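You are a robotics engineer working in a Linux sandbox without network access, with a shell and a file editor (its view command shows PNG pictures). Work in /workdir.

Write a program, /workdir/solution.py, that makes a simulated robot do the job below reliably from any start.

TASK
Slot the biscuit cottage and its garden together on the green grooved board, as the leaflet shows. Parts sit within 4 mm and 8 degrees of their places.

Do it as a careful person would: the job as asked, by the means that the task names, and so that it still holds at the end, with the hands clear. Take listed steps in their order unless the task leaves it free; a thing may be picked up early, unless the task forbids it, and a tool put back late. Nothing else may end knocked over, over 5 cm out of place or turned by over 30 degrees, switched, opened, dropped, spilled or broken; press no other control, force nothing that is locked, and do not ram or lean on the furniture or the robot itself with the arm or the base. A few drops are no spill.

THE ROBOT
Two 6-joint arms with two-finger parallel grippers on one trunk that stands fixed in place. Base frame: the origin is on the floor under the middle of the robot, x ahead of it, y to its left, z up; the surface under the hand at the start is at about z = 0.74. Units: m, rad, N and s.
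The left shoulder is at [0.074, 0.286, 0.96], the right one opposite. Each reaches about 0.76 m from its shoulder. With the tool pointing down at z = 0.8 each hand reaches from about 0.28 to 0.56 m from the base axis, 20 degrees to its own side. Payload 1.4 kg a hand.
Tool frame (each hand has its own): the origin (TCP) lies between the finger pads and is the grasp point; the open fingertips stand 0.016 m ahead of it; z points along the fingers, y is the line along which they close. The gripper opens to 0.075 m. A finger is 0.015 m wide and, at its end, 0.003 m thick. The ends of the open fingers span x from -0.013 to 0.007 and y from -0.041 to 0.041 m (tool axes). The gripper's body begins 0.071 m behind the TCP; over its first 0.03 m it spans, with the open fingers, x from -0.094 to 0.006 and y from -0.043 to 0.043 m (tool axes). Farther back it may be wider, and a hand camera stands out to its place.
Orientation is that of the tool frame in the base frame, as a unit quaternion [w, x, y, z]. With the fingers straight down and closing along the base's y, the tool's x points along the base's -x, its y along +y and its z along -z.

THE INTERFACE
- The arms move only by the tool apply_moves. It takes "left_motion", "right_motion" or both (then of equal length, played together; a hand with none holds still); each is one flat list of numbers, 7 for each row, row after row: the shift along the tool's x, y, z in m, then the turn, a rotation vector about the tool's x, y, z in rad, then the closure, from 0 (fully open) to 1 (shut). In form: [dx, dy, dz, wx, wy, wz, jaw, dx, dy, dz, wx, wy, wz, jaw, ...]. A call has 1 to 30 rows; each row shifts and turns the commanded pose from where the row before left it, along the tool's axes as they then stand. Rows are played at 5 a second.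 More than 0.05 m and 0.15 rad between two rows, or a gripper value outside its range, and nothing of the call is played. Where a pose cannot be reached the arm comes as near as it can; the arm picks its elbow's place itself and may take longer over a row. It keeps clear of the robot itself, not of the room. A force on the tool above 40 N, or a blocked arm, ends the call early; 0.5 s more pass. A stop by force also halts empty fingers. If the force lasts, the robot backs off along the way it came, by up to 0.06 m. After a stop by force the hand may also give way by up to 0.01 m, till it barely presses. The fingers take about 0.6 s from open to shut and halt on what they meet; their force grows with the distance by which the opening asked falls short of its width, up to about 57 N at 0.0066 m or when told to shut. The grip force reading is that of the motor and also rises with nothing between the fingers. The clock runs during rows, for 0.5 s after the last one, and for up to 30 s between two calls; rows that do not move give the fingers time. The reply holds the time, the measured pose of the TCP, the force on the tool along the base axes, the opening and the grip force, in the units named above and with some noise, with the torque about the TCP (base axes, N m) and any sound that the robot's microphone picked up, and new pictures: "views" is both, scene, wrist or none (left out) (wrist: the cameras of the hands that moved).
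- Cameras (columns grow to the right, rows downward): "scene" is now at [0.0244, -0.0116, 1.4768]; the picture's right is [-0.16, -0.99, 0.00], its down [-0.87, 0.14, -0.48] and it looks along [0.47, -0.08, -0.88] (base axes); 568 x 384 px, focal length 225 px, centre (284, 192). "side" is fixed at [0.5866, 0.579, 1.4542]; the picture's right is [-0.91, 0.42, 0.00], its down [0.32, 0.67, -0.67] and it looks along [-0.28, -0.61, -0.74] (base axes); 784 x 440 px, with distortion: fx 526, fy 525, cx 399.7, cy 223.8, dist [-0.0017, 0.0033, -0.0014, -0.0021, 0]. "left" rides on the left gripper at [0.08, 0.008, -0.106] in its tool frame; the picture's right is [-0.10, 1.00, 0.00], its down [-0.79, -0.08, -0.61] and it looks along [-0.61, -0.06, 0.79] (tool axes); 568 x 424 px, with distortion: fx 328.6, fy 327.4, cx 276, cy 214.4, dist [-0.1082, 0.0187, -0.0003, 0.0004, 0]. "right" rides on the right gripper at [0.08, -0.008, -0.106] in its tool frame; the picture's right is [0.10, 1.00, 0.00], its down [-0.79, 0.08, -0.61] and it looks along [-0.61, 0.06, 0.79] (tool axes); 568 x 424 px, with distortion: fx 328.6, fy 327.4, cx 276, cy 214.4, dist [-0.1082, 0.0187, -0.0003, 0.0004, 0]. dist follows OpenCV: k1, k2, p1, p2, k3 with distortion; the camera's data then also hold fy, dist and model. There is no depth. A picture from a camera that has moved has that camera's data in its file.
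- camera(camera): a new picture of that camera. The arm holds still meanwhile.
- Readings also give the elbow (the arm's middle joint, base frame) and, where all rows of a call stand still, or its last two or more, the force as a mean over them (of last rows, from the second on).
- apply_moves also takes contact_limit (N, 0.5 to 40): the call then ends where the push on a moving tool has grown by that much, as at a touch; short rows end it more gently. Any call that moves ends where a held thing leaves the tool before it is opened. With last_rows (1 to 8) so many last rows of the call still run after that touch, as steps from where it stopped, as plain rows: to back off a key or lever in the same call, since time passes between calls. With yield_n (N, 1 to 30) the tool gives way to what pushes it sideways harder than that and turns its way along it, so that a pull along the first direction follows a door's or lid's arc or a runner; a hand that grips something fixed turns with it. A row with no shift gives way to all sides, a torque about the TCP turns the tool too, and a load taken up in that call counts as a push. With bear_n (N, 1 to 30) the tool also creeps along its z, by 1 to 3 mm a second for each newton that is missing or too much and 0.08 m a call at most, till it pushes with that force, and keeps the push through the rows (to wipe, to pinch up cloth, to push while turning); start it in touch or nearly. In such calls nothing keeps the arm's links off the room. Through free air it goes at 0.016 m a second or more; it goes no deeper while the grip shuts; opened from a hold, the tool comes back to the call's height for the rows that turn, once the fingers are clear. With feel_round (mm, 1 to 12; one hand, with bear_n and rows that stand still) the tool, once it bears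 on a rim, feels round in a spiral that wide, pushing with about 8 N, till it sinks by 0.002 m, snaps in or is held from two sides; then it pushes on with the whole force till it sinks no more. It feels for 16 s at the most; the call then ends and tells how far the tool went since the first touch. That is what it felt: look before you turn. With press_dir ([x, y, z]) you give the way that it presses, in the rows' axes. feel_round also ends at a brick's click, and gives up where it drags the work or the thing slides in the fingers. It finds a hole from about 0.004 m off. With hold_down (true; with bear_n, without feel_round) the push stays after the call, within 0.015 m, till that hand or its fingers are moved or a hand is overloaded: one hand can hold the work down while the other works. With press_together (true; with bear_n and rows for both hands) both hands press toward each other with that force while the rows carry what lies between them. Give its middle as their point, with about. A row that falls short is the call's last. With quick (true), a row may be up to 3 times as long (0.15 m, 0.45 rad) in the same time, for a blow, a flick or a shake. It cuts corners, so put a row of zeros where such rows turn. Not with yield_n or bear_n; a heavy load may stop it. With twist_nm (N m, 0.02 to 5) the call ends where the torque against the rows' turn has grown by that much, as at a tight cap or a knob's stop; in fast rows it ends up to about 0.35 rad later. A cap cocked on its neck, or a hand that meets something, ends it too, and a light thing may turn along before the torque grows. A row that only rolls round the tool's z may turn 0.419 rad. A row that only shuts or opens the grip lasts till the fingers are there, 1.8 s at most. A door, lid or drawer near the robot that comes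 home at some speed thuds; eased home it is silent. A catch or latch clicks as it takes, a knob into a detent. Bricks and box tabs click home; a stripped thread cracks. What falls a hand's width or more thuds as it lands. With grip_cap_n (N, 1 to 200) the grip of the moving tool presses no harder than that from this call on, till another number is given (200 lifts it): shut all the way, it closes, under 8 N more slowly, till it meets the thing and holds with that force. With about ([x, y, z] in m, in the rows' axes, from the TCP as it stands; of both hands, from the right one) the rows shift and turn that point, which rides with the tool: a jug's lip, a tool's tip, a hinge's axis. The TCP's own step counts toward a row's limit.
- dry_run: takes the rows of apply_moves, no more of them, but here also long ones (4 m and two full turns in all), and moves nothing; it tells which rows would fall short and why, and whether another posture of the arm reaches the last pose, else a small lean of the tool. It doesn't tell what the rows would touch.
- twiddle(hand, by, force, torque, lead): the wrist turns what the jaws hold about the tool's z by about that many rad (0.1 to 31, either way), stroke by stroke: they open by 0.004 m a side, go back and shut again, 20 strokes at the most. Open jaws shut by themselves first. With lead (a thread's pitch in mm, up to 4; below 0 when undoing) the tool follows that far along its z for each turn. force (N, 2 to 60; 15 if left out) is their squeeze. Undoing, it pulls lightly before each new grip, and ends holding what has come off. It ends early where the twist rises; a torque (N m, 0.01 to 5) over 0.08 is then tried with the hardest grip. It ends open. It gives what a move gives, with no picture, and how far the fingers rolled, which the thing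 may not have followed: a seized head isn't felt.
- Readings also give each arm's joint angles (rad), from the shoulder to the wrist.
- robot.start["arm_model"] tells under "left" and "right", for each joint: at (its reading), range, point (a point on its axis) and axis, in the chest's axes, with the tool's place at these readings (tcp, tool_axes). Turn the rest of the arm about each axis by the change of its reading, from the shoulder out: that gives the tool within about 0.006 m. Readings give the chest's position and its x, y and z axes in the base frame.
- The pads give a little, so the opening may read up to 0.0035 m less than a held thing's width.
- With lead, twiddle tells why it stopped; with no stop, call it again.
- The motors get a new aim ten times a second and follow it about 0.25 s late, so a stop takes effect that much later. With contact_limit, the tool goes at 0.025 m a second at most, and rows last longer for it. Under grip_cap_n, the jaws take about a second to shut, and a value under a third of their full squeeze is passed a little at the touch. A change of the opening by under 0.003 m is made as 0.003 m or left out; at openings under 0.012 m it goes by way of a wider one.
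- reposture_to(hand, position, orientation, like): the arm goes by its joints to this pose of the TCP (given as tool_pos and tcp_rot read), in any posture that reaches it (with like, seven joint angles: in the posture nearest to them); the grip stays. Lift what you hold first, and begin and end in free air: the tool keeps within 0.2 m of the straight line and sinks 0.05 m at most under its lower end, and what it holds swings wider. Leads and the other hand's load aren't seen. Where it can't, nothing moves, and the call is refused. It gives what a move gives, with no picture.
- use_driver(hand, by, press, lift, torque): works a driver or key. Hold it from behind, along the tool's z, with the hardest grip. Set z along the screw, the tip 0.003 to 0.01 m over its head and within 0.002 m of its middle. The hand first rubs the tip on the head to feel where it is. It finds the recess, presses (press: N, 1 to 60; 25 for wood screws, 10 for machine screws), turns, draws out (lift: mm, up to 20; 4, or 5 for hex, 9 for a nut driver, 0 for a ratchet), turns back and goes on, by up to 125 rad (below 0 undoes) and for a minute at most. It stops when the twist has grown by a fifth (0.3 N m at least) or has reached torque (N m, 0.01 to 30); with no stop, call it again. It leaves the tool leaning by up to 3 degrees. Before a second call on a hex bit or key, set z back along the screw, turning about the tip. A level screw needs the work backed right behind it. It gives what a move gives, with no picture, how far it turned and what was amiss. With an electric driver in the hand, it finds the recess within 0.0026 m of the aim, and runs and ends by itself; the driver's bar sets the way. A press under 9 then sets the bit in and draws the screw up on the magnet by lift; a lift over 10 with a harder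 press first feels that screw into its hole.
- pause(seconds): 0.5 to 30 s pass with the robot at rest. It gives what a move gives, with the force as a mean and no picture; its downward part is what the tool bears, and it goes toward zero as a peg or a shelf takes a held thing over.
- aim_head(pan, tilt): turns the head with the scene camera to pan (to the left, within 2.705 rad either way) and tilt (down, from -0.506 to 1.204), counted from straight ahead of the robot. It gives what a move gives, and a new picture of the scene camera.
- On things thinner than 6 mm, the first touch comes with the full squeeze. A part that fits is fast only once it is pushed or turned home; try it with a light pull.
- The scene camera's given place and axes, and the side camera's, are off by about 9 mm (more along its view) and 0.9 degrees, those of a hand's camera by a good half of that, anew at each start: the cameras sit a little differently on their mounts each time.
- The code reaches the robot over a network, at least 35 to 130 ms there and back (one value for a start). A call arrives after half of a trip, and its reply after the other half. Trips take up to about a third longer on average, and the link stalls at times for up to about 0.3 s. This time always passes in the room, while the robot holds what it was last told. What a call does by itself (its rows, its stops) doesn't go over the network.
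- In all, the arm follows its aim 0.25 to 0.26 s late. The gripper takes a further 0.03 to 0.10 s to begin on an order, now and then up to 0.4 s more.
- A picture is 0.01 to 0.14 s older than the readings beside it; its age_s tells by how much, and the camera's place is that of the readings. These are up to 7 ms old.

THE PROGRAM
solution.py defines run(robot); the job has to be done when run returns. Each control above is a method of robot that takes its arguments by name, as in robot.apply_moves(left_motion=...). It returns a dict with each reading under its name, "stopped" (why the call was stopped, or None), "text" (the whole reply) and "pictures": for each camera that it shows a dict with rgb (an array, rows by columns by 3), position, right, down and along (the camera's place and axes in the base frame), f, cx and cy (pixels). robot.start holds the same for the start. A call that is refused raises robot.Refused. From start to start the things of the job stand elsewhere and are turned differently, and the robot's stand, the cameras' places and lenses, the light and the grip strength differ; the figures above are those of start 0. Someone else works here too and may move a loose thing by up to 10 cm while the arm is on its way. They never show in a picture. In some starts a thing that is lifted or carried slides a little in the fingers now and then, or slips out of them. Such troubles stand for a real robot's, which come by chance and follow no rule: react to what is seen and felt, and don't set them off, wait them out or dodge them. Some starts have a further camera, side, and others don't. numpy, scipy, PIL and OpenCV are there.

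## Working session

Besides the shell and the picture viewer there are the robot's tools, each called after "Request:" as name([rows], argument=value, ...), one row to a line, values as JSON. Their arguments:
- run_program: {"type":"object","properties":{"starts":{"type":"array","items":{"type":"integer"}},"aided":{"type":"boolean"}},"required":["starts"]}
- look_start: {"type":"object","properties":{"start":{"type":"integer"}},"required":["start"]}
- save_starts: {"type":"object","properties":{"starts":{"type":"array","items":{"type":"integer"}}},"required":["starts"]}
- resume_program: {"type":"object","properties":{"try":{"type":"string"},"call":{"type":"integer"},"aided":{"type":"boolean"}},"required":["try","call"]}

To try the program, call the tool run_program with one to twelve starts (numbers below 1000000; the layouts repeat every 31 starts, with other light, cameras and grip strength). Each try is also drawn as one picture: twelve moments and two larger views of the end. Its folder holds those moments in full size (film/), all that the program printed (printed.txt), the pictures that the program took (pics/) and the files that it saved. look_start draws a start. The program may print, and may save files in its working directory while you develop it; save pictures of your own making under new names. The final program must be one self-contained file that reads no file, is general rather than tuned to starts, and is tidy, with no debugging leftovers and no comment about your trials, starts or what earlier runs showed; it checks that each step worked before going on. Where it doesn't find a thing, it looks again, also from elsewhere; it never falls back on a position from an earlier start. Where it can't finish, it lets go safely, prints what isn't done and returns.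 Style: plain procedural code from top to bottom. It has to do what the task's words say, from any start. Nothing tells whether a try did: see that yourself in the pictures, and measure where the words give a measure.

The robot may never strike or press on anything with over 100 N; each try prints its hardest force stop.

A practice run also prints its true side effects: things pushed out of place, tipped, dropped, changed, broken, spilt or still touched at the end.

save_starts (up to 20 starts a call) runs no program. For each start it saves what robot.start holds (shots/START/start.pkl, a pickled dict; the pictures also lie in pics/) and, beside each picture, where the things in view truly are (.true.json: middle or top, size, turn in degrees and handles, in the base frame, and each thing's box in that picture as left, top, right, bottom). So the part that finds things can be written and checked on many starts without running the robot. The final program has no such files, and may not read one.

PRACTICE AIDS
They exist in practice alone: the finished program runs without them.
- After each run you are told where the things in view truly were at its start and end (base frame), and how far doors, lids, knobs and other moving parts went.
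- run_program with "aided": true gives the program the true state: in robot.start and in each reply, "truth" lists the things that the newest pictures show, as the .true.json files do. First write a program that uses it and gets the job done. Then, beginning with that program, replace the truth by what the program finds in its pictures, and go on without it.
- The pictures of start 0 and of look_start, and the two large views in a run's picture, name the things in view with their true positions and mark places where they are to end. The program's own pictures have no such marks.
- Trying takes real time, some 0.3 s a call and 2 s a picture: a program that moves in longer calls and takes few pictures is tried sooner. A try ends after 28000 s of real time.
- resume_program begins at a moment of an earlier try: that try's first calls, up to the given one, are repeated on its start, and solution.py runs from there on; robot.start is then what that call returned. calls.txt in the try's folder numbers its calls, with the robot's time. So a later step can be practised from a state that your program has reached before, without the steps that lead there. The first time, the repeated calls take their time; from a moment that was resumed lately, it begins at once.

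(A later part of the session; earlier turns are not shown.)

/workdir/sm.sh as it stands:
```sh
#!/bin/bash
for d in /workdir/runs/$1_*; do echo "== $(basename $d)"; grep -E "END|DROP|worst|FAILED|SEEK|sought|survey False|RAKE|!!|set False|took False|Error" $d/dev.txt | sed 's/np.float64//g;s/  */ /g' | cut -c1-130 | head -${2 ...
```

Request:
run_program(starts=[163,164,165,166,167,168,169,170])

```text
start 163: the program ran to its end; ended at 1179 s after 694 calls; force stops 0; side effects: none; picture: runs/074_start163/film.png
truly, at the start (base frame, m): grooved board middle [0.489, -0.138, 0.747], turned -90.0 degrees; wall biscuit middle [0.582, 0.132, 0.778], turned -92.0 degrees; wall biscuit middle [0.54, 0.133, 0.778], turned -92.0 degrees; gable biscuit middle [0.666, 0.129, 0.807], turned -92.0 degrees; gable biscuit middle [0.624, 0.131, 0.807], turned -92.0 degrees; cleft tree biscuit middle [0.609, -0.449, 0.784], turned -92.0 degrees; pointed tree biscuit middle [0.657, -0.358, 0.793], turned -92.0 degrees; frog biscuit middle [0.612, -0.357, 0.775], turned -92.0 degrees; toadstool biscuit middle [0.564, -0.447, 0.772], turned -92.0 degrees; fence biscuit middle [0.519, -0.446, 0.767], turned -92.0 degrees; fence biscuit middle [0.522, -0.354, 0.767], turned -92.0 degrees; fence biscuit middle [0.474, -0.444, 0.767], turned -92.0 degrees; fence biscuit middle [0.478, -0.352, 0.767], turned -92.0 degrees; gate biscuit middle [0.567, -0.355, 0.771], turned -92.0 degrees; roof biscuit middle [0.463, 0.124, 0.744], turned -92.0 degrees; roof biscuit middle [0.379, 0.171, 0.744], turned -85.0 degrees
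truly, at the end (base frame, m): grooved board middle [0.49, -0.139, 0.747], turned -91.0 degrees; wall biscuit middle [0.526, -0.058, 0.775], turned 179.0 degrees; wall biscuit middle [0.525, -0.13, 0.775], turned 179.0 degrees; gable biscuit middle [0.561, -0.095, 0.804], turned -91.0 degrees; gable biscuit middle [0.491, -0.093, 0.804], turned -91.0 degrees; cleft tree biscuit middle [0.544, -0.221, 0.781], turned -90.0 degrees; pointed tree biscuit middle [0.544, -0.221, 0.79], turned 0.0 degrees; frog biscuit middle [0.454, -0.2, 0.772], turned -91.0 degrees; toadstool biscuit middle [0.438, -0.053, 0.769], turned -90.0 degrees; fence biscuit middle [0.452, -0.006, 0.764], turned 0.0 degrees; fence biscuit middle [0.449, -0.27, 0.764], turned -1.0 degrees; fence biscuit middle [0.397, -0.209, 0.764], turned -91.0 degrees; fence biscuit middle [0.399, -0.066, 0.764], turned -91.0 degrees; gate biscuit middle [0.398, -0.137, 0.768], turned -91.0 degrees; roof biscuit middle [0.526, -0.056, 0.825], turned -1.0 degrees; roof biscuit middle [0.525, -0.132, 0.825], turned 179.0 degrees

start 164: the program ran to its end; ended at 1496 s after 970 calls; force stops 0; side effects: none; picture: runs/074_start164/film.png
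truly, at the start (base frame, m): grooved board middle [0.454, 0.017, 0.747], turned 7.0 degrees; wall biscuit middle [0.543, 0.256, 0.778], turned -100.0 degrees; wall biscuit middle [0.502, 0.264, 0.778], turned -100.0 degrees; gable biscuit middle [0.626, 0.241, 0.807], turned -100.0 degrees; gable biscuit middle [0.585, 0.248, 0.807], turned -100.0 degrees; cleft tree biscuit middle [0.57, -0.34, 0.784], turned -77.0 degrees; pointed tree biscuit middle [0.594, -0.24, 0.793], turned -77.0 degrees; frog biscuit middle [0.55, -0.25, 0.775], turned -77.0 degrees; toadstool biscuit middle [0.526, -0.349, 0.772], turned -77.0 degrees; fence biscuit middle [0.482, -0.359, 0.767], turned -77.0 degrees; fence biscuit middle [0.462, -0.269, 0.767], turned -77.0 degrees; fence biscuit middle [0.438, -0.369, 0.767], turned -77.0 degrees; fence biscuit middle [0.418, -0.279, 0.767], turned -77.0 degrees; gate biscuit middle [0.506, -0.26, 0.771], turned -77.0 degrees; roof biscuit middle [0.421, 0.218, 0.744], turned -95.0 degrees; roof biscuit middle [0.318, 0.258, 0.744], turned -77.0 degrees
truly, at the end (base frame, m): grooved board middle [0.432, 0.016, 0.747], turned 8.0 degrees; wall biscuit middle [0.419, 0.049, 0.775], turned -82.0 degrees; wall biscuit middle [0.348, 0.039, 0.775], turned -82.0 degrees; gable biscuit middle [0.379, 0.079, 0.804], turned -172.0 degrees; gable biscuit middle [0.389, 0.009, 0.804], turned -172.0 degrees; cleft tree biscuit middle [0.507, 0.081, 0.781], turned 8.0 degrees; pointed tree biscuit middle [0.507, 0.081, 0.79], turned -82.0 degrees; frog biscuit middle [0.499, -0.01, 0.772], turned 8.0 degrees; toadstool biscuit middle [0.356, -0.049, 0.769], turned 8.0 degrees; fence biscuit middle [0.482, -0.361, 0.767], turned -77.0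 degrees; fence biscuit middle [0.461, -0.271, 0.767], turned -77.0 degrees; fence biscuit middle [0.438, -0.371, 0.767], turned -77.0 degrees; fence biscuit middle [0.418, -0.283, 0.771], turned -77.0 degrees; gate biscuit middle [0.445, -0.076, 0.768], turned -172.0 degrees; roof biscuit middle [0.422, 0.049, 0.824], turned -82.0 degrees; roof biscuit middle [0.346, 0.038, 0.824], turned 98.0 degrees

start 165: the program ran to its end; ended at 1230 s after 655 calls; force stops 0; side effects: none; picture: runs/074_start165/film.png
truly, at the start (base frame, m): grooved board middle [0.494, -0.01, 0.747], turned -84.0 degrees; wall biscuit middle [0.554, 0.233, 0.778], turned -88.0 degrees; wall biscuit middle [0.512, 0.231, 0.778], turned -88.0 degrees; gable biscuit middle [0.638, 0.235, 0.807], turned -88.0 degrees; gable biscuit middle [0.596, 0.234, 0.807], turned -88.0 degrees; cleft tree biscuit middle [0.465, -0.343, 0.784], turned -95.0 degrees; pointed tree biscuit middle [0.518, -0.256, 0.793], turned -95.0 degrees; frog biscuit middle [0.473, -0.252, 0.775], turned -95.0 degrees; toadstool biscuit middle [0.42, -0.339, 0.772], turned -95.0 degrees; fence biscuit middle [0.375, -0.335, 0.767], turned -95.0 degrees; fence biscuit middle [0.384, -0.243, 0.767], turned -95.0 degrees; fence biscuit middle [0.33, -0.331, 0.767], turned -95.0 degrees; fence biscuit middle [0.339, -0.239, 0.767], turned -95.0 degrees; gate biscuit middle [0.429, -0.248, 0.771], turned -95.0 degrees; roof biscuit middle [0.42, 0.29, 0.744], turned -113.0 degrees; roof biscuit middle [0.322, 0.192, 0.744], turned -90.0 degrees
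truly, at the end (base frame, m): grooved board middle [0.494, -0.009, 0.747], turned -84.0 degrees; wall biscuit middle [0.521, 0.075, 0.775], turned -174.0 degrees; wall biscuit middle [0.529, 0.003, 0.775], turned -174.0 degrees; gable biscuit middle [0.49, 0.035, 0.804], turned -84.0 degrees; gable biscuit middle [0.56, 0.042, 0.804], turned -84.0 degrees; cleft tree biscuit middle [0.557, -0.086, 0.781], turned -84.0 degrees; pointed tree biscuit middle [0.557, -0.086, 0.79], turned 4.0 degrees; frog biscuit middle [0.466, -0.074, 0.772], turned -84.0 degrees; toadstool biscuit middle [0.433, 0.07, 0.769], turned -84.0 degrees; fence biscuit middle [0.442, 0.118, 0.764], turned 5.0 degrees; fence biscuit middle [0.468, -0.145, 0.764], turned -174.0 degrees; fence biscuit middle [0.41, -0.09, 0.764], turned -84.0 degrees; fence biscuit middle [0.396, 0.052, 0.764], turned -84.0 degrees; gate biscuit middle [0.403, -0.019, 0.768], turned -84.0 degrees; roof biscuit middle [0.522, 0.077, 0.824], turned -174.0 degrees; roof biscuit middle [0.529, 0.001, 0.824], turned -174.0 degrees

start 166: the program ran to its end; ended at 1215 s after 674 calls; force stops 0; side effects: none; picture: runs/074_start166/film.png
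truly, at the start (base frame, m): grooved board middle [0.507, -0.049, 0.747], turned -96.0 degrees; wall biscuit middle [0.547, 0.207, 0.778], turned -84.0 degrees; wall biscuit middle [0.505, 0.203, 0.778], turned -84.0 degrees; gable biscuit middle [0.63, 0.216, 0.807], turned -84.0 degrees; gable biscuit middle [0.588, 0.212, 0.807], turned -84.0 degrees; cleft tree biscuit middle [0.538, -0.384, 0.784], turned -90.0 degrees; pointed tree biscuit middle [0.583, -0.292, 0.793], turned -90.0 degrees; frog biscuit middle [0.538, -0.292, 0.775], turned -90.0 degrees; toadstool biscuit middle [0.493, -0.384, 0.772], turned -90.0 degrees; fence biscuit middle [0.448, -0.383, 0.767], turned -90.0 degrees; fence biscuit middle [0.448, -0.291, 0.767], turned -90.0 degrees; fence biscuit middle [0.403, -0.383, 0.767], turned -90.0 degrees; fence biscuit middle [0.403, -0.291, 0.767], turned -90.0 degrees; gate biscuit middle [0.493, -0.292, 0.771], turned -90.0 degrees; roof biscuit middle [0.419, 0.197, 0.744], turned -75.0 degrees; roof biscuit middle [0.312, 0.12, 0.744], turned -78.0 degrees
truly, at the end (base frame, m): grooved board middle [0.468, -0.046, 0.747], turned -96.0 degrees; wall biscuit middle [0.512, 0.031, 0.775], turned 174.0 degrees; wall biscuit middle [0.504, -0.041, 0.775], turned 174.0 degrees; gable biscuit middle [0.473, -0.001, 0.804], turned -96.0 degrees; gable biscuit middle [0.543, -0.009, 0.804], turned -96.0 degrees; cleft tree biscuit middle [0.515, -0.133, 0.781], turned -96.0 degrees; pointed tree biscuit middle [0.514, -0.133, 0.79], turned -6.0 degrees; frog biscuit middle [0.427, -0.103, 0.772], turned -96.0 degrees; toadstool biscuit middle [0.425, 0.044, 0.769], turned -96.0 degrees; fence biscuit middle [0.443, 0.09, 0.764], turned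 -6.0 degrees; fence biscuit middle [0.415, -0.173, 0.764], turned -6.0 degrees; fence biscuit middle [0.369, -0.107, 0.764], turned -96.0 degrees; fence biscuit middle [0.385, 0.036, 0.764], turned -96.0 degrees; gate biscuit middle [0.377, -0.035, 0.768], turned -96.0 degrees; roof biscuit middle [0.512, 0.033, 0.824], turned -6.0 degrees; roof biscuit middle [0.504, -0.043, 0.824], turned 174.0 degrees

start 167: the program ran to its end; ended at 884 s after 491 calls; force stops 0; side effects: none; picture: runs/074_start167/film.png
truly, at the start (base frame, m): grooved board middle [0.383, -0.037, 0.747], turned -168.0 degrees; wall biscuit middle [0.478, 0.223, 0.778], turned -89.0 degrees; wall biscuit middle [0.436, 0.222, 0.778], turned -89.0 degrees; gable biscuit middle [0.562, 0.225, 0.807], turned -89.0 degrees; gable biscuit middle [0.52, 0.224, 0.807], turned -89.0 degrees; cleft tree biscuit middle [0.493, -0.356, 0.784], turned -85.0 degrees; pointed tree biscuit middle [0.529, -0.261, 0.793], turned -85.0 degrees; frog biscuit middle [0.484, -0.265, 0.775], turned -85.0 degrees; toadstool biscuit middle [0.448, -0.361, 0.772], turned -85.0 degrees; fence biscuit middle [0.403, -0.365, 0.767], turned -85.0 degrees; fence biscuit middle [0.395, -0.273, 0.767], turned -85.0 degrees; fence biscuit middle [0.358, -0.369, 0.767], turned -85.0 degrees; fence biscuit middle [0.35, -0.277, 0.767], turned -85.0 degrees; gate biscuit middle [0.439, -0.269, 0.771], turned -85.0 degrees; roof biscuit middle [0.359, 0.231, 0.744], turned -82.0 degrees; roof biscuit middle [0.256, 0.208, 0.744], turned -82.0 degrees
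truly, at the end (base frame, m): grooved board middle [0.339, 0.002, 0.747], turned -168.0 degrees; wall biscuit middle [0.355, -0.031, 0.775], turned -78.0 degrees; wall biscuit middle [0.426, -0.016, 0.775], turned -78.0 degrees; gable biscuit middle [0.398, -0.058, 0.804], turned -168.0 degrees; gable biscuit middle [0.384, 0.011, 0.804], turned -168.0 degrees; cleft tree biscuit middle [0.271, -0.069, 0.781], turned 12.0 degrees; pointed tree biscuit middle [0.271, -0.069, 0.79], turned -78.0 degrees; frog biscuit middle [0.271, 0.023, 0.772], turned 12.0 degrees; toadstool biscuit middle [0.412, 0.071, 0.769], turned 12.0 degrees; fence biscuit middle [0.403, -0.365, 0.767], turned -85.0 degrees; fence biscuit middle [0.395, -0.273, 0.767], turned -85.0 degrees; fence biscuit middle [0.358, -0.369, 0.767], turned -85.0 degrees; fence biscuit middle [0.35, -0.277, 0.767], turned -85.0 degrees; gate biscuit middle [0.439, -0.269, 0.771], turned -85.0 degrees; roof biscuit middle [0.354, -0.03, 0.824], turned -78.0 degrees; roof biscuit middle [0.428, -0.016, 0.824], turned -78.0 degrees

start 168: the program ran to its end; ended at 1093 s after 620 calls; force stops 0; side effects: none; picture: runs/074_start168/film.png
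truly, at the start (base frame, m): grooved board middle [0.46, -0.053, 0.747], turned -98.0 degrees; wall biscuit middle [0.545, 0.203, 0.778], turned -92.0 degrees; wall biscuit middle [0.503, 0.204, 0.778], turned -92.0 degrees; gable biscuit middle [0.629, 0.2, 0.807], turned -92.0 degrees; gable biscuit middle [0.587, 0.201, 0.807], turned -92.0 degrees; cleft tree biscuit middle [0.578, -0.404, 0.784], turned -80.0 degrees; pointed tree biscuit middle [0.606, -0.306, 0.793], turned -80.0 degrees; frog biscuit middle [0.562, -0.313, 0.775], turned -80.0 degrees; toadstool biscuit middle [0.533, -0.412, 0.772], turned -80.0 degrees; fence biscuit middle [0.489, -0.419, 0.767], turned -80.0 degrees; fence biscuit middle [0.473, -0.329, 0.767], turned -80.0 degrees; fence biscuit middle [0.445, -0.427, 0.767], turned -80.0 degrees; fence biscuit middle [0.429, -0.336, 0.767], turned -80.0 degrees; gate biscuit middle [0.518, -0.321, 0.771], turned -80.0 degrees; roof biscuit middle [0.42, 0.224, 0.744], turned -74.0 degrees; roof biscuit middle [0.33, 0.198, 0.744], turned -91.0 degrees
truly, at the end (base frame, m): grooved board middle [0.46, -0.053, 0.747], turned -98.0 degrees; wall biscuit middle [0.506, 0.022, 0.775], turned 172.0 degrees; wall biscuit middle [0.497, -0.049, 0.775], turned 172.0 degrees; gable biscuit middle [0.467, -0.008, 0.804], turned -98.0 degrees; gable biscuit middle [0.536, -0.018, 0.804], turned -98.0 degrees; cleft tree biscuit middle [0.503, -0.142, 0.781], turned -98.0 degrees; pointed tree biscuit middle [0.503, -0.142, 0.79], turned -8.0 degrees; frog biscuit middle [0.417, -0.109, 0.772], turned -98.0 degrees; toadstool biscuit middle [0.419, 0.039, 0.769], turned -97.0 degrees; fence biscuit middle [0.439, 0.083, 0.764], turned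 -8.0 degrees; fence biscuit middle [0.359, -0.112, 0.764], turned -98.0 degrees; fence biscuit middle [0.402, -0.178, 0.764], turned 172.0 degrees; fence biscuit middle [0.379, 0.03, 0.764], turned -98.0 degrees; gate biscuit middle [0.369, -0.041, 0.768], turned -98.0 degrees; roof biscuit middle [0.507, 0.025, 0.824], turned -8.0 degrees; roof biscuit middle [0.496, -0.051, 0.824], turned 172.0 degrees

start 169: the program ran to its end; ended at 1221 s after 726 calls; force stops 0; side effects: none; picture: runs/074_start169/film.png
truly, at the start (base frame, m): grooved board middle [0.456, -0.051, 0.747], turned -98.0 degrees; wall biscuit middle [0.518, 0.203, 0.778], turned -89.0 degrees; wall biscuit middle [0.476, 0.203, 0.778], turned -89.0 degrees; gable biscuit middle [0.602, 0.204, 0.807], turned -89.0 degrees; gable biscuit middle [0.56, 0.204, 0.807], turned -89.0 degrees; cleft tree biscuit middle [0.537, -0.375, 0.784], turned -92.0 degrees; pointed tree biscuit middle [0.585, -0.284, 0.793], turned -92.0 degrees; frog biscuit middle [0.54, -0.283, 0.775], turned -92.0 degrees; toadstool biscuit middle [0.492, -0.373, 0.772], turned -92.0 degrees; fence biscuit middle [0.447, -0.372, 0.767], turned -92.0 degrees; fence biscuit middle [0.45, -0.28, 0.767], turned -92.0 degrees; fence biscuit middle [0.402, -0.371, 0.767], turned -92.0 degrees; fence biscuit middle [0.405, -0.279, 0.767], turned -92.0 degrees; gate biscuit middle [0.495, -0.281, 0.771], turned -92.0 degrees; roof biscuit middle [0.405, 0.202, 0.744], turned -96.0 degrees; roof biscuit middle [0.307, 0.192, 0.744], turned -83.0 degrees
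truly, at the end (base frame, m): grooved board middle [0.456, -0.052, 0.747], turned -98.0 degrees; wall biscuit middle [0.502, 0.024, 0.775], turned 172.0 degrees; wall biscuit middle [0.492, -0.048, 0.775], turned 172.0 degrees; gable biscuit middle [0.463, -0.007, 0.804], turned -98.0 degrees; gable biscuit middle [0.531, -0.017, 0.804], turned -98.0 degrees; cleft tree biscuit middle [0.498, -0.141, 0.781], turned -98.0 degrees; pointed tree biscuit middle [0.498, -0.141, 0.79], turned -8.0 degrees; frog biscuit middle [0.412, -0.108, 0.772], turned -98.0 degrees; toadstool biscuit middle [0.415, 0.04, 0.769], turned -98.0 degrees; fence biscuit middle [0.435, 0.084, 0.764], turned -8.0 degrees; fence biscuit middle [0.355, -0.11, 0.764], turned -98.0 degrees; fence biscuit middle [0.398, -0.177, 0.764], turned 172.0 degrees; fence biscuit middle [0.375, 0.033, 0.764], turned -98.0 degrees; gate biscuit middle [0.365, -0.038, 0.768], turned -98.0 degrees; roof biscuit middle [0.502, 0.026, 0.825], turned 172.0 degrees; roof biscuit middle [0.491, -0.049, 0.825], turned 172.0 degrees

start 170: the program ran to its end; ended at 1370 s after 832 calls; force stops 0; side effects: none; picture: runs/074_start170/film.png
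truly, at the start (base frame, m): grooved board middle [0.37, -0.053, 0.747], turned -88.0 degrees; wall biscuit middle [0.444, 0.222, 0.778], turned -80.0 degrees; wall biscuit middle [0.402, 0.215, 0.778], turned -80.0 degrees; gable biscuit middle [0.527, 0.237, 0.807], turned -80.0 degrees; gable biscuit middle [0.485, 0.23, 0.807], turned -80.0 degrees; cleft tree biscuit middle [0.458, -0.362, 0.784], turned -86.0 degrees; pointed tree biscuit middle [0.497, -0.267, 0.793], turned -86.0 degrees; frog biscuit middle [0.452, -0.27, 0.775], turned -86.0 degrees; toadstool biscuit middle [0.414, -0.365, 0.772], turned -86.0 degrees; fence biscuit middle [0.369, -0.368, 0.767], turned -86.0 degrees; fence biscuit middle [0.363, -0.276, 0.767], turned -86.0 degrees; fence biscuit middle [0.324, -0.371, 0.767], turned -86.0 degrees; fence biscuit middle [0.318, -0.279, 0.767], turned -86.0 degrees; gate biscuit middle [0.407, -0.273, 0.771], turned -86.0 degrees; roof biscuit middle [0.316, 0.237, 0.744], turned -100.0 degrees; roof biscuit middle [0.227, 0.234, 0.744], turned -87.0 degrees
truly, at the end (base frame, m): grooved board middle [0.372, -0.049, 0.747], turned -87.0 degrees; wall biscuit middle [0.404, 0.033, 0.775], turned -177.0 degrees; wall biscuit middle [0.407, -0.038, 0.775], turned -177.0 degrees; gable biscuit middle [0.44, -0.001, 0.804], turned -87.0 degrees; gable biscuit middle [0.37, -0.005, 0.804], turned -87.0 degrees; cleft tree biscuit middle [0.431, -0.128, 0.781], turned -87.0 degrees; pointed tree biscuit middle [0.431, -0.127, 0.79], turned 3.0 degrees; frog biscuit middle [0.34, -0.112, 0.772], turned -87.0 degrees; toadstool biscuit middle [0.315, 0.033, 0.769], turned -87.0 degrees; fence biscuit middle [0.277, 0.019, 0.764], turned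 -87.0 degrees; fence biscuit middle [0.326, 0.081, 0.764], turned 3.0 degrees; fence biscuit middle [0.284, -0.126, 0.764], turned -88.0 degrees; fence biscuit middle [0.338, -0.183, 0.764], turned -177.0 degrees; gate biscuit middle [0.28, -0.054, 0.768], turned 93.0 degrees; roof biscuit middle [0.408, -0.041, 0.824], turned -177.0 degrees; roof biscuit middle [0.404, 0.035, 0.824], turned -177.0 degrees
```

```bash
cd /workdir && ./sm.sh 074 16; cat runs/074_start164/printed.txt runs/074_start167/printed.txt
```

```text
== 074_start163
1428 !! call 684 apply_moves stopped in row 5 (right hand): the held thing left the tool; the commanded pose is now the measured o
1444 END t 1179.3 cpu 126 open {}
1444 worst (((0.9835214833978242), (1.0503850820139178)), 'roof 1')
== 074_start164
1114 RAKE board [464. 13.3 740. ] [0.1 0.2 7.5] way [-0.99 -0.13] 40.0 call 489
1428 set False fence 1 misfit [22.4 1. ] pre 12.3/4.3/4 call 601 t 1022.4
1601 set False fence 1 misfit [21.3 0.6] pre 8.3/1.6/1 call 665 t 1105.0
1784 set False fence 1 misfit [24.9 1.3] pre 8.7/2.5/1 call 734 t 1193.7
1939 set False fence 1 misfit [20.4 0.6] pre 11.0/2.2/2 call 804 t 1272.6
2120 set False fence 1 misfit [19.2 0.8] pre 9.5/2.3/1 call 862 t 1368.2
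2220 set False fence 1 misfit [205.5 84.9] pre 10.7/2.2/1 call 912 t 1423.3
2307 set False fence 1 misfit [205.4 84.8] pre 10.3/1.9/2 call 966 t 1474.0
2311 FAILED fence
2330 END t 1495.9 cpu 246 open {'fence': 4}
2330 worst (((297.87955474687317), (85.0519331173706)), 'fence 4')
== 074_start165
 445 SEEK board [497. -20. 740.] call 192
 470 sought True board [497. -19. 740.]
 470 set False gable 3 misfit [441.9 33.8] pre call 197 t 393.2
 978 took False 0.0749 0.0 call 451
1099 !! call 468 apply_moves stopped in row 3 (right hand): the held thing left the tool; the commanded pose is now the measured o
1100 set False gumdrop 2 misfit [257. 0.6] pre 0.2/1.1/-0 call 470 t 887.6
1101 SEEK gumdrop 2 [ 338. -152. 749.] call 471
1113 sought True gumdrop 2 [ 360. -179. 740.]
1536 END t 1229.8 cpu 202 open {}
1536 worst (((1.0000528421542267), (0.873663740405865)), 'roof 2')
== 074_start166
 103 SEEK board [506. -55. 740.] call 17
 119 sought True board [509. -53. 740.]
 330 RAKE board [507.6 -54.4 740. ] [ -0. -0. -95.8] way [-0.99 0.1 ] 40.0 call 124
1580 END t 1215.2 cpu 187 open {}
1580 worst (((1.6697249128398706), (1.2677404061925885)), 'gable 3')
== 074_start167
 80 SEEK board [392. -41. 740.] call 10
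 96 sought True board [343. -4. 740.]
1148 FAILED gumdrop
1173 END t 883.8 cpu 176 open {'gumdrop': 1, 'gate': 1, 'fence': 4}
1173 worst (((475.1227986994758), (0.22918414783178542)), 'gumdrop 1')
== 074_start168
1373 END t 1092.7 cpu 134 open {}
1373 worst (((1.309886574917187), (0.1427834353566011)), 'gumdrop 1')
== 074_start169
1485 took False 0.075 0.0 call 689
1536 set False gumdrop 2 misfit [11.4 4.9] pre call 702 t 1170.3
1609 END t 1220.5 cpu 142 open {}
1609 worst (((1.1934498091228316), (0.11017839950398942)), 'gumdrop 1')
== 074_start170
 106 SEEK board [372. -67. 740.] call 19
 124 sought True board [375. -62. 740.]
 762 RAKE roof 1 [232. 223.2 740. ] [ 0. 0. 91.6] way [1. 0.03] 80.0 call 362
1900 END t 1370.0 cpu 219 open {}
1900 worst (((0.8527857176005192), (0.39282435035000085)), 'roof 2')
```

```bash
cd /workdir && awk '/TAKE fence 1/{f=1} f' runs/074_start164/dev.txt | cut -c1-190 | grep -v "board 0\.\|travel" | head -70; echo; tail -32 runs/074_start167/dev.txt | cut -c1-190; grep -A8 "survey" runs/074_start167/dev.txt
```

```text
1184 TAKE fence 1 right face-56 at [ 0.  0. 30.] tilt 0 cost 2.2 to board [132. -40.] call 502
1200    pic 134 right garden rack 0.81 rel 1.4 own [-0.6 -0.4 -0. ] [ 0.  -0.   0.2] 
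1201    reach True [ 0.8  0.5 -0.1] [0.1 0.  0.1] call 508
1202    reach True [ 0.2 -0.2 -1. ] [0.2 0.1 0.1] call 509
1203    reach True [ 0.1  0.2 -0.1] [-0.2  0.2  0.3] call 510
1206    squeezed 7.8 9.6
1208    reach True [ 3.  -0.8  2.4] [ 0. -0. -0.] call 512
1208  took True 0.0076 9.7 call 512
1237   watch left True dist 338.0
1238    pic 135 left  fence 1 0.97 rel 2.8 own [-1.2 -0.2  0.1] [-0.2  0.1  0.2] 
1240    pic 136 right fence 1 0.65 rel 0.9 own [0.4 0.6 0.4] [ 0.  -0.1 -0. ] 
1256   line True 25.2/2.9/3 15.8/1.2/4 15.7/1.0/4 11.8/1.0/2 11.9/0.9/1 9.1/1.3/-3 13.3/0.9/-3
1268   lower False 13.3/0.9/-3 10.3/1.0/-1 7.7/1.5/2 7.6/1.5/7 6.7/1.0/12
1276    reach True [0.9 0.4 0.4] [-0.1 -0.1 -0.1] call 537
1284   watch left True dist 304.0
1285    pic 143 left  fence 1 0.86 rel 0.5 own [-0.3 -0.   0. ] [ 0.   0.7 -0.2] 
1288    pic 144 right fence 1 0.66 rel 0.4 own [-0.3  0.2 -0.1] [-0.2  0.7  0.7] 
1309   line True 8.4/1.9/2 18.7/1.0/-5 15.7/1.8/-5 15.1/1.1/-5 15.1/1.1/-4 19.6/3.2/1 17.3/0.4/2 17.1/0.5/3 15.9/1.5/4 12.0/1.1/1
1318   lower False 12.0/1.1/1 9.4/0.5/4 7.1/1.0/7 6.1/0.8/11
1326    reach True [-5.4 -2.5 -3.4] [-0.   0.  -0.3] call 562
1341   watch left True dist 301.0
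1342    pic 153 left  fence 1 0.93 rel 0.8 own [ 0.5 -0.1 -0.3] [-0.2 -1.2 -0. ] 
1344    pic 154 right fence 1 0.78 rel 0.5 own [0.2 0.3 0.2] [ 0.3 -0.3  0.5] 
1367   line True 7.4/0.8/1 27.5/3.4/-1 11.5/3.6/-5 23.1/4.5/5 12.7/2.0/1 15.7/1.5/4 9.9/1.7/-1 11.3/1.9/-2 12.0/0.9/-3
1380   lower False 12.0/0.9/-3 8.7/0.7/-1 8.8/1.4/4 7.9/1.1/9 7.6/1.5/14
1389    reach True [-1.  -0.2  0.4] [ 0. -0. -0.] call 587
1400   watch left True dist 279.0
1401    pic 162 left  fence 1 0.88 rel 1.4 own [-0.6 -0.  -0.1] [-0.1  0.8 -0. ] 
1403    pic 163 right fence 1 0.82 rel 0.1 own [0.1 0.1 0. ] [-0.  -0.1  0.3] 
1409   line True 8.8/2.5/1 20.8/1.2/-4 20.9/1.7/0 15.3/0.9/-1
1421   lower False 15.3/0.9/-1 14.1/2.1/3 10.3/0.9/5 7.8/1.9/8 7.7/0.9/14
1428    reach True [-1.1 -0.3  0. ] [ 0.1 -0.   0.1] call 601
1428  set False fence 1 misfit [22.4  1. ] pre 12.3/4.3/4 call 601 t 1022.4
1448   watch left True dist 351.0
1449    pic 166 left  fence 1 0.96 rel 1.5 own [-0.3 -0.1 -0.1] [-0.1 -0.2 -0.1] 
1451    pic 167 right fence 1 0.75 rel 0.2 own [0.  0.2 0. ] [0.2 0.  0.1] 
1459   line True 23.9/0.8/3 14.1/1.3/1 14.1/0.9/2
1468   lower False 14.1/0.9/2 10.8/0.6/4 9.6/3.1/9 10.0/4.2/14
1474    reach True [2.4 1.5 0.3] [ 0.1 -0.   0.1] call 616
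1483   watch left True dist 339.0
1484    pic 170 left  fence 1 0.93 rel 0.5 own [-0.1 -0.  -0.1] [ 0.   0.7 -0.1] 
1486    pic 171 right fence 1 0.78 rel 0.3 own [0.1 0.3 0.1] [ 0.2 -0.   0.1] 
1496   line True 11.8/4.3/2 19.5/2.5/-5 16.2/1.4/-4 16.2/1.0/-4 16.7/0.5/-2
1506   lower False 16.7/0.5/-2 16.6/3.6/3 10.1/0.8/2 8.4/2.3/5 9.0/1.2/12
1513    reach True [-2.4 -1.2 -1.5] [ 0.  -0.1  0.2] call 632
1523   watch left True dist 349.0
1525    pic 175 left  fence 1 0.9 rel 1.3 own [-0.1 -0.  -0.3] [0. 1. 0.] 
1527    pic 176 right fence 1 0.86 rel 0.0 own [-0.  0. -0.] [0.1 0.  0. ] 
1534   line True 9.5/1.5/0 23.2/2.3/-3 12.8/2.3/-6 15.0/0.8/-5
1545   lower False 15.0/0.8/-5 18.4/3.7/4 12.9/0.5/4 8.8/0.5/6 7.8/1.1/10
1552    reach True [ 0.4 -0.  -0. ] [-0.1  0.2  0.2] call 646
1565   watch left True dist 298.0
1566    pic 179 left  fence 1 0.92 rel 0.3 own [ 0. -0.  0.] [ 0.  -0.1 -0.2] 
1568    pic 180 right fence 1 0.87 rel 0.1 own [-0.  -0.1 -0.1] [-0. -0.  0.] 
1582   line True 9.1/0.9/1 21.4/0.6/-5 16.3/1.6/-5 23.3/4.0/3 14.4/1.3/2 14.3/1.2/2 14.3/0.4/4
1592   lower False 14.3/0.4/4 8.0/0.9/3 7.0/0.9/7 7.2/1.0/13
1601    reach True [-0.8  0.2  1.1] [-0.2  0.1  0.1] call 665
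1601  set False fence 1 misfit [21.3  0.6] pre 8.3/1.6/1 call 665 t 1105.0
1621   watch left True dist 311.0
1622    pic 186 left  fence 1 0.95 rel 0.7 own [-0.3 -0.1 -0.2] [-0.1  0.5 -0.1] 
1624    pic 187 right fence 1 0.79 rel 0.3 own [0.1 0.2 0.1] [ 0.3 -0.   0.2] 
1632   line True 25.9/1.6/4 16.5/1.7/5 8.5/0.9/-2
1643   lower False 8.5/0.9/-2 7.6/1.3/3 7.8/1.5/9 7.3/1.6/14
1651    reach True [-0.4 -0.1 -0.8] [-0.1  0.2 -0.1] call 680
1658   watch left True dist 320.0
1659    pic 190 left  fence 1 0.85 rel 1.2 own [-0.4 -0.1 -0.1] [-0.1  0.3 -0.1] 
1662    pic 191 right fence 1 0.92 rel 0.0 own [-0.  0. -0.] [ 0.   0.1 -0. ] 
1668   line True 8.4/2.3/1 21.4/1.0/-5 19.0/0.4/-2 16.3/0.4/-1
1679   lower False 16.3/0.4/-1 9.8/0.7/-3 11.5/3.0/5 8.8/2.5/7 9.1/3.0/13
1686    reach True [-1.8 -1.5 -2.1] [-0.1  0.  -0.2] call 694

1006   travel right True [ 0.283 -0.301  0.799] lead [ 1.7 -0.9  1.1] [0.2 0.2 0.4] call 464
1007    pic 128 right gumdrop 2 0.76 rel 2.8 own [ 0.3 -1.2 -0. ] [-0.  0.  0.] 
1008    reach True [0.1 0.3 0.7] [0.1 0.2 0.2] call 467
1010    reach True [1.1 1.2 1.1] [-0.2  0.2  0.1] call 469
1010    reach True [-0.5 -0.6 -0.9] [-0.3  0.2 -0.1] call 470
1013    squeezed 24.0 5.3
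1014    reach True [1.5 0.7 3.7] [-0.3  0.   0.2] call 473
1014  took True 0.024 4.7 call 473
1024   travel right True [0.389 0.011 0.895] lead [-3.   1.5  2.2] [-0.1 -0.4  0.5] call 475
1032   travel left True [0.328 0.192 0.942] lead [ 1.  -0.9  1.1] [ 0.7  0.2 -0. ] call 476
1032   watch left True dist 321.0
1034    pic 129 left  board 0.75 rel 6.1 own [ 0.1 -0.9 -0. ] [-0.  -0.  -0.1] 
1034    pic 129 left  gumdrop 2 1.0 rel 0.8 own [ 0.3 -0.1 -0.1] [-0.  -0.1  0. ] 
1036    pic 130 right board 0.65 rel 2.3 own [-0.  0. -0.] [-0. -0.  0.] 
1036    pic 130 right gumdrop 2 0.81 rel 0.8 own [ 0.7 -0.1 -0.2] [ 0.1 -0.3 -0. ] 
1039    pic 131 right board 0.64 rel 1.6 own [-0.1  0.1 -0. ] [-0. -0. -0.] 
1039   line True 23.0/2.6/2 16.7/0.6/2
1049   lower True 16.7/0.6/2 11.8/1.0/2 7.8/1.3/3 1.8/0.7/3 -0.8/0.6/4
1054    pic 132 left  board 0.76 rel 0.4 own [ 0.  -0.2 -0. ] [ 0.  -0.  -0.1] 
1054    pic 132 left  gumdrop 2 0.96 rel 0.7 own [-0.1 -0.  -0.1] [-0.1  0.4  0. ] 
1058    reach True [ 0.  -0.2  4.4] [ 0.3 -0.1 -0.3] call 488
1060    pic 133 left  board 0.77 rel 0.1 own [-0.1  0.  -0. ] [0.  0.  0.1] 
1060    pic 133 left  gumdrop 2 0.82 rel 0.7 own [-0.4 -0.3 -0.4] [ 0.3 -0.1 -0. ] 
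1060  set True gumdrop 2 misfit [0.7 0.3] pre -0.6/1.4/1 call 489 t 842.6
1148 FAILED gumdrop
1170   travel left True [0.346 0.333 1.149] lead [ 0.8 -1.8 -3.6] [-0.3 -0.3  0.5] call 490
1173   travel right True [ 0.341 -0.307  1.149] lead [ 0.1 -1.5 -0.8] [ 0.4 -0.6 -0.3] call 491
1173 END t 883.8 cpu 176 open {'gumdrop': 1, 'gate': 1, 'fence': 4}
1173   worst ((np.float64(475.1227986994758), np.float64(0.22918414783178542)), 'gumdrop 1')
Not done: 1 x gumdrop not in place.
Not done: 1 x gate not in place.
Not done: 4 x fence not in place.
 185 survey True
 185    board [344.5   1.7 740. ] [  -0.    -0.  -169.2]
 185    house rack [508.5 219.6 740. ] [  0.   -0.  -89.6]
 185    garden rack [ 447.  -319.6  740. ] [ -0.   -0.  -85.5]
 185    roof 1 [262.7 208.  740. ] [ 0.  -0.  96.8]
 185    roof 2 [366.8 229.9 740. ] [ 0.  -0.  96.4]
 185    gumdrop 1 [ 573.1 -486.8  740. ] [ 0.  0. -0.]
 185    gumdrop 2 [ 282.4 -303.2  740. ] [0. 0. 0.]
 185 TAKE cleft tree 8 right edge+0 at [-0. -0. 64.] tilt 0 cost 0.0 to board [82. 56.] call 48
```

```bash
cd /workdir && tail -60 runs/074_start163/dev.txt | cut -c1-190 | grep -v "board 0\."| head -40; echo; tail -90 runs/074_start169/dev.txt | cut -c1-190 | grep -v "board 0\." | head -60
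```

```text
1378  set True fence 3 misfit [0.3 0.3] pre -0.7/0.8/0 call 661 t 1090.4
1378 REVIEW call 661
1387   travel right True [ 0.339 -0.318  1.148] lead [-3.4  1.2  1.2] [ 0.  -0.5  0.2] call 663
1392   travel left True [ 0.414 -0.089  0.865] lead [-2.1  3.3  1.8] [-0.2 -0.1 -0.2] call 665
1392   watch left True dist 286.0
1393    pic 173 left  fence 1 0.78 rel 0.2 own [-0.1 -0.   0.1] [ 0.1  0.1 -0.3] 
1393    pic 173 left  fence 2 0.84 rel 0.2 own [0.  0.1 0.1] [ 0.2 -0.1  0.2] 
1393    pic 173 left  fence 3 0.97 rel 0.2 own [-0.1 -0.1  0.1] [ 0.1  0.3 -0.3] 
1393    pic 173 left  fence 4 0.95 rel 0.1 own [ 0.1  0.  -0.1] [ 0.1 -0.   0.3] 
1393    pic 173 left  gate 5 0.96 rel 0.3 own [-0.  -0.1 -0.2] [-0.4 -0.1 -0.1] 
1393    pic 173 left  toadstool 6 0.99 rel 0.4 own [-0.   0.3  0.1] [0.8 0.  0. ] 
1393    pic 173 left  frog 7 0.89 rel 0.1 own [-0.  -0.1  0.1] [0.2 0.1 0.2] 
1393    pic 173 left  pointed tree 9 0.92 rel 0.2 own [-0.   0.1  0.1] [-0.6 -0.1 -0.1] 
1393    pic 173 left  roof 1 0.92 rel 0.5 own [0.3 0.4 0. ] [-0.2  0.3 -0.7] 
1393    pic 173 left  roof 2 0.89 rel 0.1 own [ 0.  -0.   0.1] [ 0.  -0.1 -0.2] 
1393    pic 173 left  gumdrop 1 0.93 rel 0.6 own [ 0.3 -0.4 -0.2] [ 0.3 -0.1  0. ] 
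1393    pic 173 left  gumdrop 2 0.74 rel 0.2 own [ 0.2 -0.  -0.1] [ 0.1 -0.1  0. ] 
1397   travel left True [0.326 0.325 1.151] lead [-1.2  1.6 -0.7] [ 0.1 -0.   0.1] call 667
1401   travel right True [ 0.447 -0.118  0.888] lead [-4.   0.5  1.2] [ 0.3  0.  -0. ] call 668
1401   watch right True dist 289.0
1402    pic 174 right fence 1 0.79 rel 0.2 own [ 0.   0.  -0.1] [-0.2  0.  -0. ] 
1402    pic 174 right fence 2 1.0 rel 0.1 own [ 0.  0. -0.] [-0. -0. -0.] 
1402    pic 174 right fence 3 0.97 rel 0.1 own [-0.  -0.1 -0. ] [ 0.1 -0.   0.1] 
1402    pic 174 right fence 4 0.96 rel 0.2 own [-0.1  0.1  0. ] [-0.1 -0.2  0. ] 
1402    pic 174 right gate 5 0.89 rel 0.1 own [-0.  -0.1 -0.1] [-0.2  0.   0. ] 
1402    pic 174 right toadstool 6 0.93 rel 0.1 own [-0.  -0.  -0.1] [-0.2  0.   0. ] 
1402    pic 174 right frog 7 0.88 rel 0.2 own [ 0.   0.1 -0.1] [0.  0.1 0.1] 
1402    pic 174 right pointed tree 9 0.84 rel 0.1 own [ 0.1 -0.  -0. ] [ 0.  -0.   0.2] 
1402    pic 174 right roof 1 0.86 rel 0.3 own [0.2 0.1 0.1] [-0. -0. -0.] 
1402    pic 174 right roof 2 0.95 rel 0.2 own [ 0.1 -0.1  0. ] [ 0.1 -0.1 -0.2] 
1402    pic 174 right gumdrop 1 0.9 rel 0.2 own [ 0.1 -0.1 -0. ] [-0.1 -0.1  0. ] 
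1402    pic 174 right gumdrop 2 0.97 rel 5.2 own [ 0.1 -2.8  4.3] [ 0.6  0.5 -0. ] 
1406   travel right True [ 0.339 -0.318  1.149] lead [-2.9  1.4  1.7] [ 0.2 -0.4 -0.3] call 670
1410   travel right True [ 0.447 -0.103  0.936] lead [ 0.9 -4.2  0.7] [-0.2  0.  -0.2] call 671
1410   watch right True dist 213.0
1411    pic 175 right gumdrop 2 0.9 rel 9.5 own [4.1 2.8 8. ] [ 3.5  2.7 -0. ] 
1411 TAKE gumdrop 2 right edge+0 at [-0.  0. 18.] tilt 0 cost 0.0 to board [-45.   1.] call 672
1416   travel right True [ 0.483 -0.103  0.922] lead [-0.3  3.9 -0.8] [0.  0.  0.4] call 674
1418    reach True [-0.6 -0.9  0.8] [-0.   0.1  0.1] call 677
1420    reach True [-0.4 -0.1 -2.9] [ 0.4 -0.1  0.2] call 678

1421  set True fence 2 misfit [0.4 0.5] pre -0.1/1.9/0 call 666 t 1070.8
1421 REVIEW call 666
1430   travel left True [0.431 0.031 0.873] lead [1.  2.7 3.3] [ 0.1  0.4 -0.3] call 668
1430   watch left True dist 279.0
1432    pic 176 left  fence 1 0.8 rel 0.3 own [-0.1 -0.   0.1] [ 0.3 -0.1  0. ] 
1432    pic 176 left  fence 2 0.89 rel 0.2 own [ 0.  -0.  -0.1] [ 0.1  0.  -0.1] 
1432    pic 176 left  fence 3 0.84 rel 0.1 own [ 0.1  0.1 -0. ] [ 0.  -0.  -0.1] 
1432    pic 176 left  fence 4 0.91 rel 0.0 own [ 0. -0.  0.] [-0.2 -0.   0. ] 
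1432    pic 176 left  gate 5 0.87 rel 0.2 own [ 0.1  0.1 -0.1] [-0.2  0.1 -0.5] 
1432    pic 176 left  toadstool 6 0.97 rel 0.3 own [ 0.   0.2 -0. ] [0.2 0.  0.1] 
1432    pic 176 left  frog 7 0.89 rel 0.2 own [ 0.  -0.   0.1] [-0.   0.1 -0.1] 
1432    pic 176 left  pointed tree 9 0.92 rel 0.6 own [-0.1 -0.3 -0.4] [ 0.2 -0.  -0.2] 
1432    pic 176 left  roof 1 0.89 rel 0.7 own [ 0.3  0.6 -0.1] [-0.1  0.  -0.4] 
1432    pic 176 left  roof 2 0.94 rel 0.3 own [0.1 0.1 0.2] [ 0.  -0.2 -0. ] 
1432    pic 176 left  gumdrop 1 0.9 rel 0.9 own [-0.4  0.6 -0.4] [-0.  -0.3 -0. ] 
1432    pic 176 left  gumdrop 2 0.86 rel 0.6 own [-0.5 -0.2  0. ] [-0.2 -0.3 -0. ] 
1436   travel left True [0.342 0.332 1.155] lead [3.8 2.7 1.7] [-0.1  0.5  0. ] call 670
1445   travel right True [0.407 0.007 0.852] lead [-2.   0.3 -0.4] [-0.   0.2 -0.3] call 672
1445   watch right True dist 272.0
1446    pic 177 right fence 1 0.77 rel 0.1 own [-0.   0.1  0. ] [ 0.1 -0.  -0.1] 
1446    pic 177 right fence 2 0.93 rel 0.3 own [ 0.   0.1 -0. ] [-0.2  0.   0.1] 
1446    pic 177 right fence 3 0.75 rel 0.1 own [-0.   0.1  0. ] [ 0.3 -0.  -0. ] 
1446    pic 177 right fence 4 None rel 0.0 own [0. 0. 0.] [0. 0. 0.] 
1446    pic 177 right gate 5 0.6 rel 0.3 own [-0.1 -0.2  0.1] [ 0.2 -0.1  0.1] 
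1446    pic 177 right toadstool 6 0.47 rel 0.0 own [ 0. -0. -0.] [-0.   0.  -0.1] 
1446    pic 177 right frog 7 0.88 rel 0.2 own [ 0.   0.1 -0.1] [-0.1  0.1  0.1] 
1446    pic 177 right pointed tree 9 0.86 rel 0.1 own [-0. -0. -0.] [ 0.1  0.  -0.1] 
1446    pic 177 right roof 1 0.91 rel 0.4 own [0.  0.  0.1] [-0.1  0.  -0.1] 
1446    pic 177 right roof 2 0.89 rel 0.2 own [ 0.2 -0.1 -0. ] [ 0.  -0.  -0.1] 
1446    pic 177 right gumdrop 1 None rel 0.0 own [0. 0. 0.] [0. 0. 0.] 
1447    pic 177 right gumdrop 2 0.95 rel 4.4 own [-0.3 -2.7  3.5] [0.5 0.3 0. ] 
1452   travel right True [ 0.339 -0.308  1.153] lead [ 1.6  1.9 -2.2] [-0.3  0.4  0. ] call 675
1459   travel left True [0.485 0.056 0.959] lead [ 0.8 -0.5  0.7] [-0.4  0.3 -0.3] call 676
1459   watch left True dist 239.0
1460    pic 178 left  gumdrop 2 1.0 rel 8.4 own [-2.7  3.4  7. ] [-1.  -0.3 -0. ] 
1460 TAKE gumdrop 2 left edge-21 at [-3.  0. 18.] tilt 0 cost 0.1 to board [-45.   1.] call 677
1464   travel left True [0.477 0.013 0.918] lead [-2.1 -0.6 -3. ] [-0.4 -0.6  0.5] call 678
1466    reach True [ 0.5 -0.4 -0.2] [ 0.   0.4 -0. ] call 680
1467    reach True [-1.8  1.1 -1.4] [-0.5 -0.5  0.2] call 681
1468    reach True [ 0.2  0.1 -0.9] [-0.3 -0.3  0.1] call 682
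1477    squeezed 0.0 12.1
1480    reach True [-3.  -0.2 -3.2] [-0.5 -0.3  0.3] call 686
1484   travel left True [0.463 0.019 0.945] lead [-0.6  0.4 -3.3] [-0.9  0.   0.2] call 688
1484   watch left True dist 206.0
1485    pic 180 left  gumdrop 2 0.97 rel 4.3 own [0.7 2.3 3.6] [ 0.1 -3.3 -0. ] 
1485  took False 0.075 0.0 call 689
1486 TAKE gumdrop 2 left edge+21 at [ 3.  0. 18.] tilt 0 cost 0.1 to board [-45.   1.] call 689
1489   travel left True [0.48  0.012 0.93 ] lead [-3.   0.6  3. ] [ 0.1 -0.3  0.6] call 690
1491    reach True [ 2.8 -0.6 -3.4] [-0.1  0.2 -0.6] call 691
1493    reach True [ 0.7  0.9 -1. ] [ 0.1  0.  -0. ] call 692
1494    reach True [-0.1  0.1  0.2] [0.1 0.  0.1] call 693
1502    squeezed 20.1 6.8
1508    reach True [ 1.3 -0.1 -1.9] [-0.2 -0.  -0.1] call 697
1508  took True 0.0201 7.2 call 697
1511   travel left True [0.477 0.003 0.895] lead [-1.7 -0.6  2.6] [0.1 0.  0.3] call 698
1531   travel right True [ 0.469 -0.186  0.986] lead [-0.5 -0.6  0.5] [0.2 0.2 0.4] call 700
1531   watch right True dist 346.0
1533    pic 182 right gumdrop 2 0.95 rel 14.5 own [  2.7   0.3 -12.7] [ 0.  -1.3  0. ] 
1536    pic 183 left  gumdrop 2 0.93 rel 1.1 own [-1.  -0.5 -0.1] [-0.3  6.5 -0. ] 
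1536  set False gumdrop 2 misfit [11.4  4.9] pre  call 702 t 1170.3
```

```bash
cd /workdir && python3 v/ov.py 074_start169 "gumdrop 2" 176 177 178 180 && cp v/o.png v/o1.png && python3 v/ov.py 074_start164 "fence 1" 143 144 153 154 && cp v/o.png v/o2.png; cat v/ends.py | head -30; grep -n "gumdrop" runs/074_start167/dev.txt | head -12 | cut -c1-160; grep "room wall" runs/074_start167/dev.txt; grep -h -A8 survey runs/*_start{12,43,74,105,136}/dev.txt 2>/dev/null | grep gumdrop
```

```text
"""ends.py RUN: crops round the cottage in the last hand pictures that show it"""
import sys,glob,cv2,numpy as np
tiles=[]
for d in sorted(glob.glob(f'/workdir/runs/{sys.argv[1]}_*'),key=lambda d:int(d.split('start')[1])):
    got=0
    for f in sorted(glob.glob(d+'/pics/*.png'),key=lambda f:-int(f.split('/')[-1].split('_')[0]))[:8]:
        im=cv2.imread(f);b,g,r=[im[...,i].astype(float)+8 for i in range(3)]
        pink=((r/g>1.3)&(r/g<2.1)&(b/g>1.0)&(r>110)).astype(np.uint8)
        n,lab,st,c=cv2.connectedComponentsWithStats(cv2.dilate(pink,np.ones((15,15))))
        if n<2 or 'scene' in f or got==2: continue
        k=1+st[1:,4].argmax();x,y=c[k];s=130
        if st[k,4]<1500: continue
        t=cv2.getRectSubPix(im,(2*s,2*s),(float(x),float(y)));t=cv2.resize(t[::-1,::-1],(330,330),interpolation=cv2.INTER_CUBIC)
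        cv2.putText(t,d.split('start')[1]+' '+f.split('/')[-1][:-4],(4,16),0,.55,(255,0,0),2);tiles.append(t);got+=1
    tiles+=[np.zeros((330,330,3),np.uint8)]*(2-got)
tiles+=[np.zeros((330,330,3),np.uint8)]*(-len(tiles)%4)
cv2.imwrite('/workdir/v/o.png',np.vstack([np.hstack(tiles[i:i+4]) for i in range(0,len(tiles),4)]))
14:  48    sight gumdrop 1 [(0.94, 573.0, -485.0), (0.93, 285.0, -302.0)]
15:  48    pic 0 scene gumdrop 1 None rel 0.0 own [0. 0. 0.] [0. 0. 0.] 
16:  49    sight gumdrop 2 [(0.93, 285.0, -302.0)]
17:  50    pic 0 scene gumdrop 2 None rel 0.0 own [0. 0. 0.] [0. 0. 0.] 
62: 180    pic 17 right gumdrop 1 0.98 rel 4.0 own [-0.4 -2.1  0. ] [0. 0. 0.] 
65: 185    pic 18 right gumdrop 2 0.76 rel 3.6 own [-2.6 -1.2  0. ] [0. 0. 0.] 
72: 185    gumdrop 1 [ 573.1 -486.8  740. ] [ 0.  0. -0.]
73: 185    gumdrop 2 [ 282.4 -303.2  740. ] [0. 0. 0.]
397:1000 TAKE gumdrop 2 right edge+0 at [-0.  0. 18.] tilt 0 cost 0.0 to board [-45.   1.] call 463
399:1007    pic 128 right gumdrop 2 0.76 rel 2.8 own [ 0.3 -1.2 -0. ] [-0.  0.  0.] 
410:1034    pic 129 left  gumdrop 2 1.0 rel 0.8 own [ 0.3 -0.1 -0.1] [-0.  -0.1  0. ] 
412:1036    pic 130 right gumdrop 2 0.81 rel 0.8 own [ 0.7 -0.1 -0.2] [ 0.1 -0.3 -0. ] 
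  42   room wall -499.0 leaflet -230.0
 145   room wall -498.0 leaflet -227.0
 249    gumdrop 1 [ 275.4 -304.5  740. ] [-0.   0.   5.8]
 249    gumdrop 2 [400.   0.   0.] [0. 0. 0.]
 228    gumdrop 1 [ 274.6 -299.1  740. ] [-0.   0.  -8.7]
 228    gumdrop 2 [400.   0.   0.] [0. 0. 0.]
 151    gumdrop 1 [ 566.4 -477.8  740. ] [0.  0.  7.6]
 151    gumdrop 2 [ 274.9 -298.5  740. ] [-0.  -0.  -6.5]
 137    gumdrop 1 [ 573.2 -481.2  740. ] [0.  0.  8.2]
 137    gumdrop 2 [ 277.9 -303.5  740. ] [ 0.   0.  -9.2]
 126    gumdrop 1 [ 569.5 -471.1  740. ] [ 0.   0.  -0.5]
 126    gumdrop 2 [ 272.5 -299.3  740. ] [ 0.   0.  -8.4]
 158    gumdrop 1 [ 568.1 -482.4  740. ] [0. 0. 0.]
 158    gumdrop 2 [ 274.4 -303.6  740. ] [0. 0. 0.]
```

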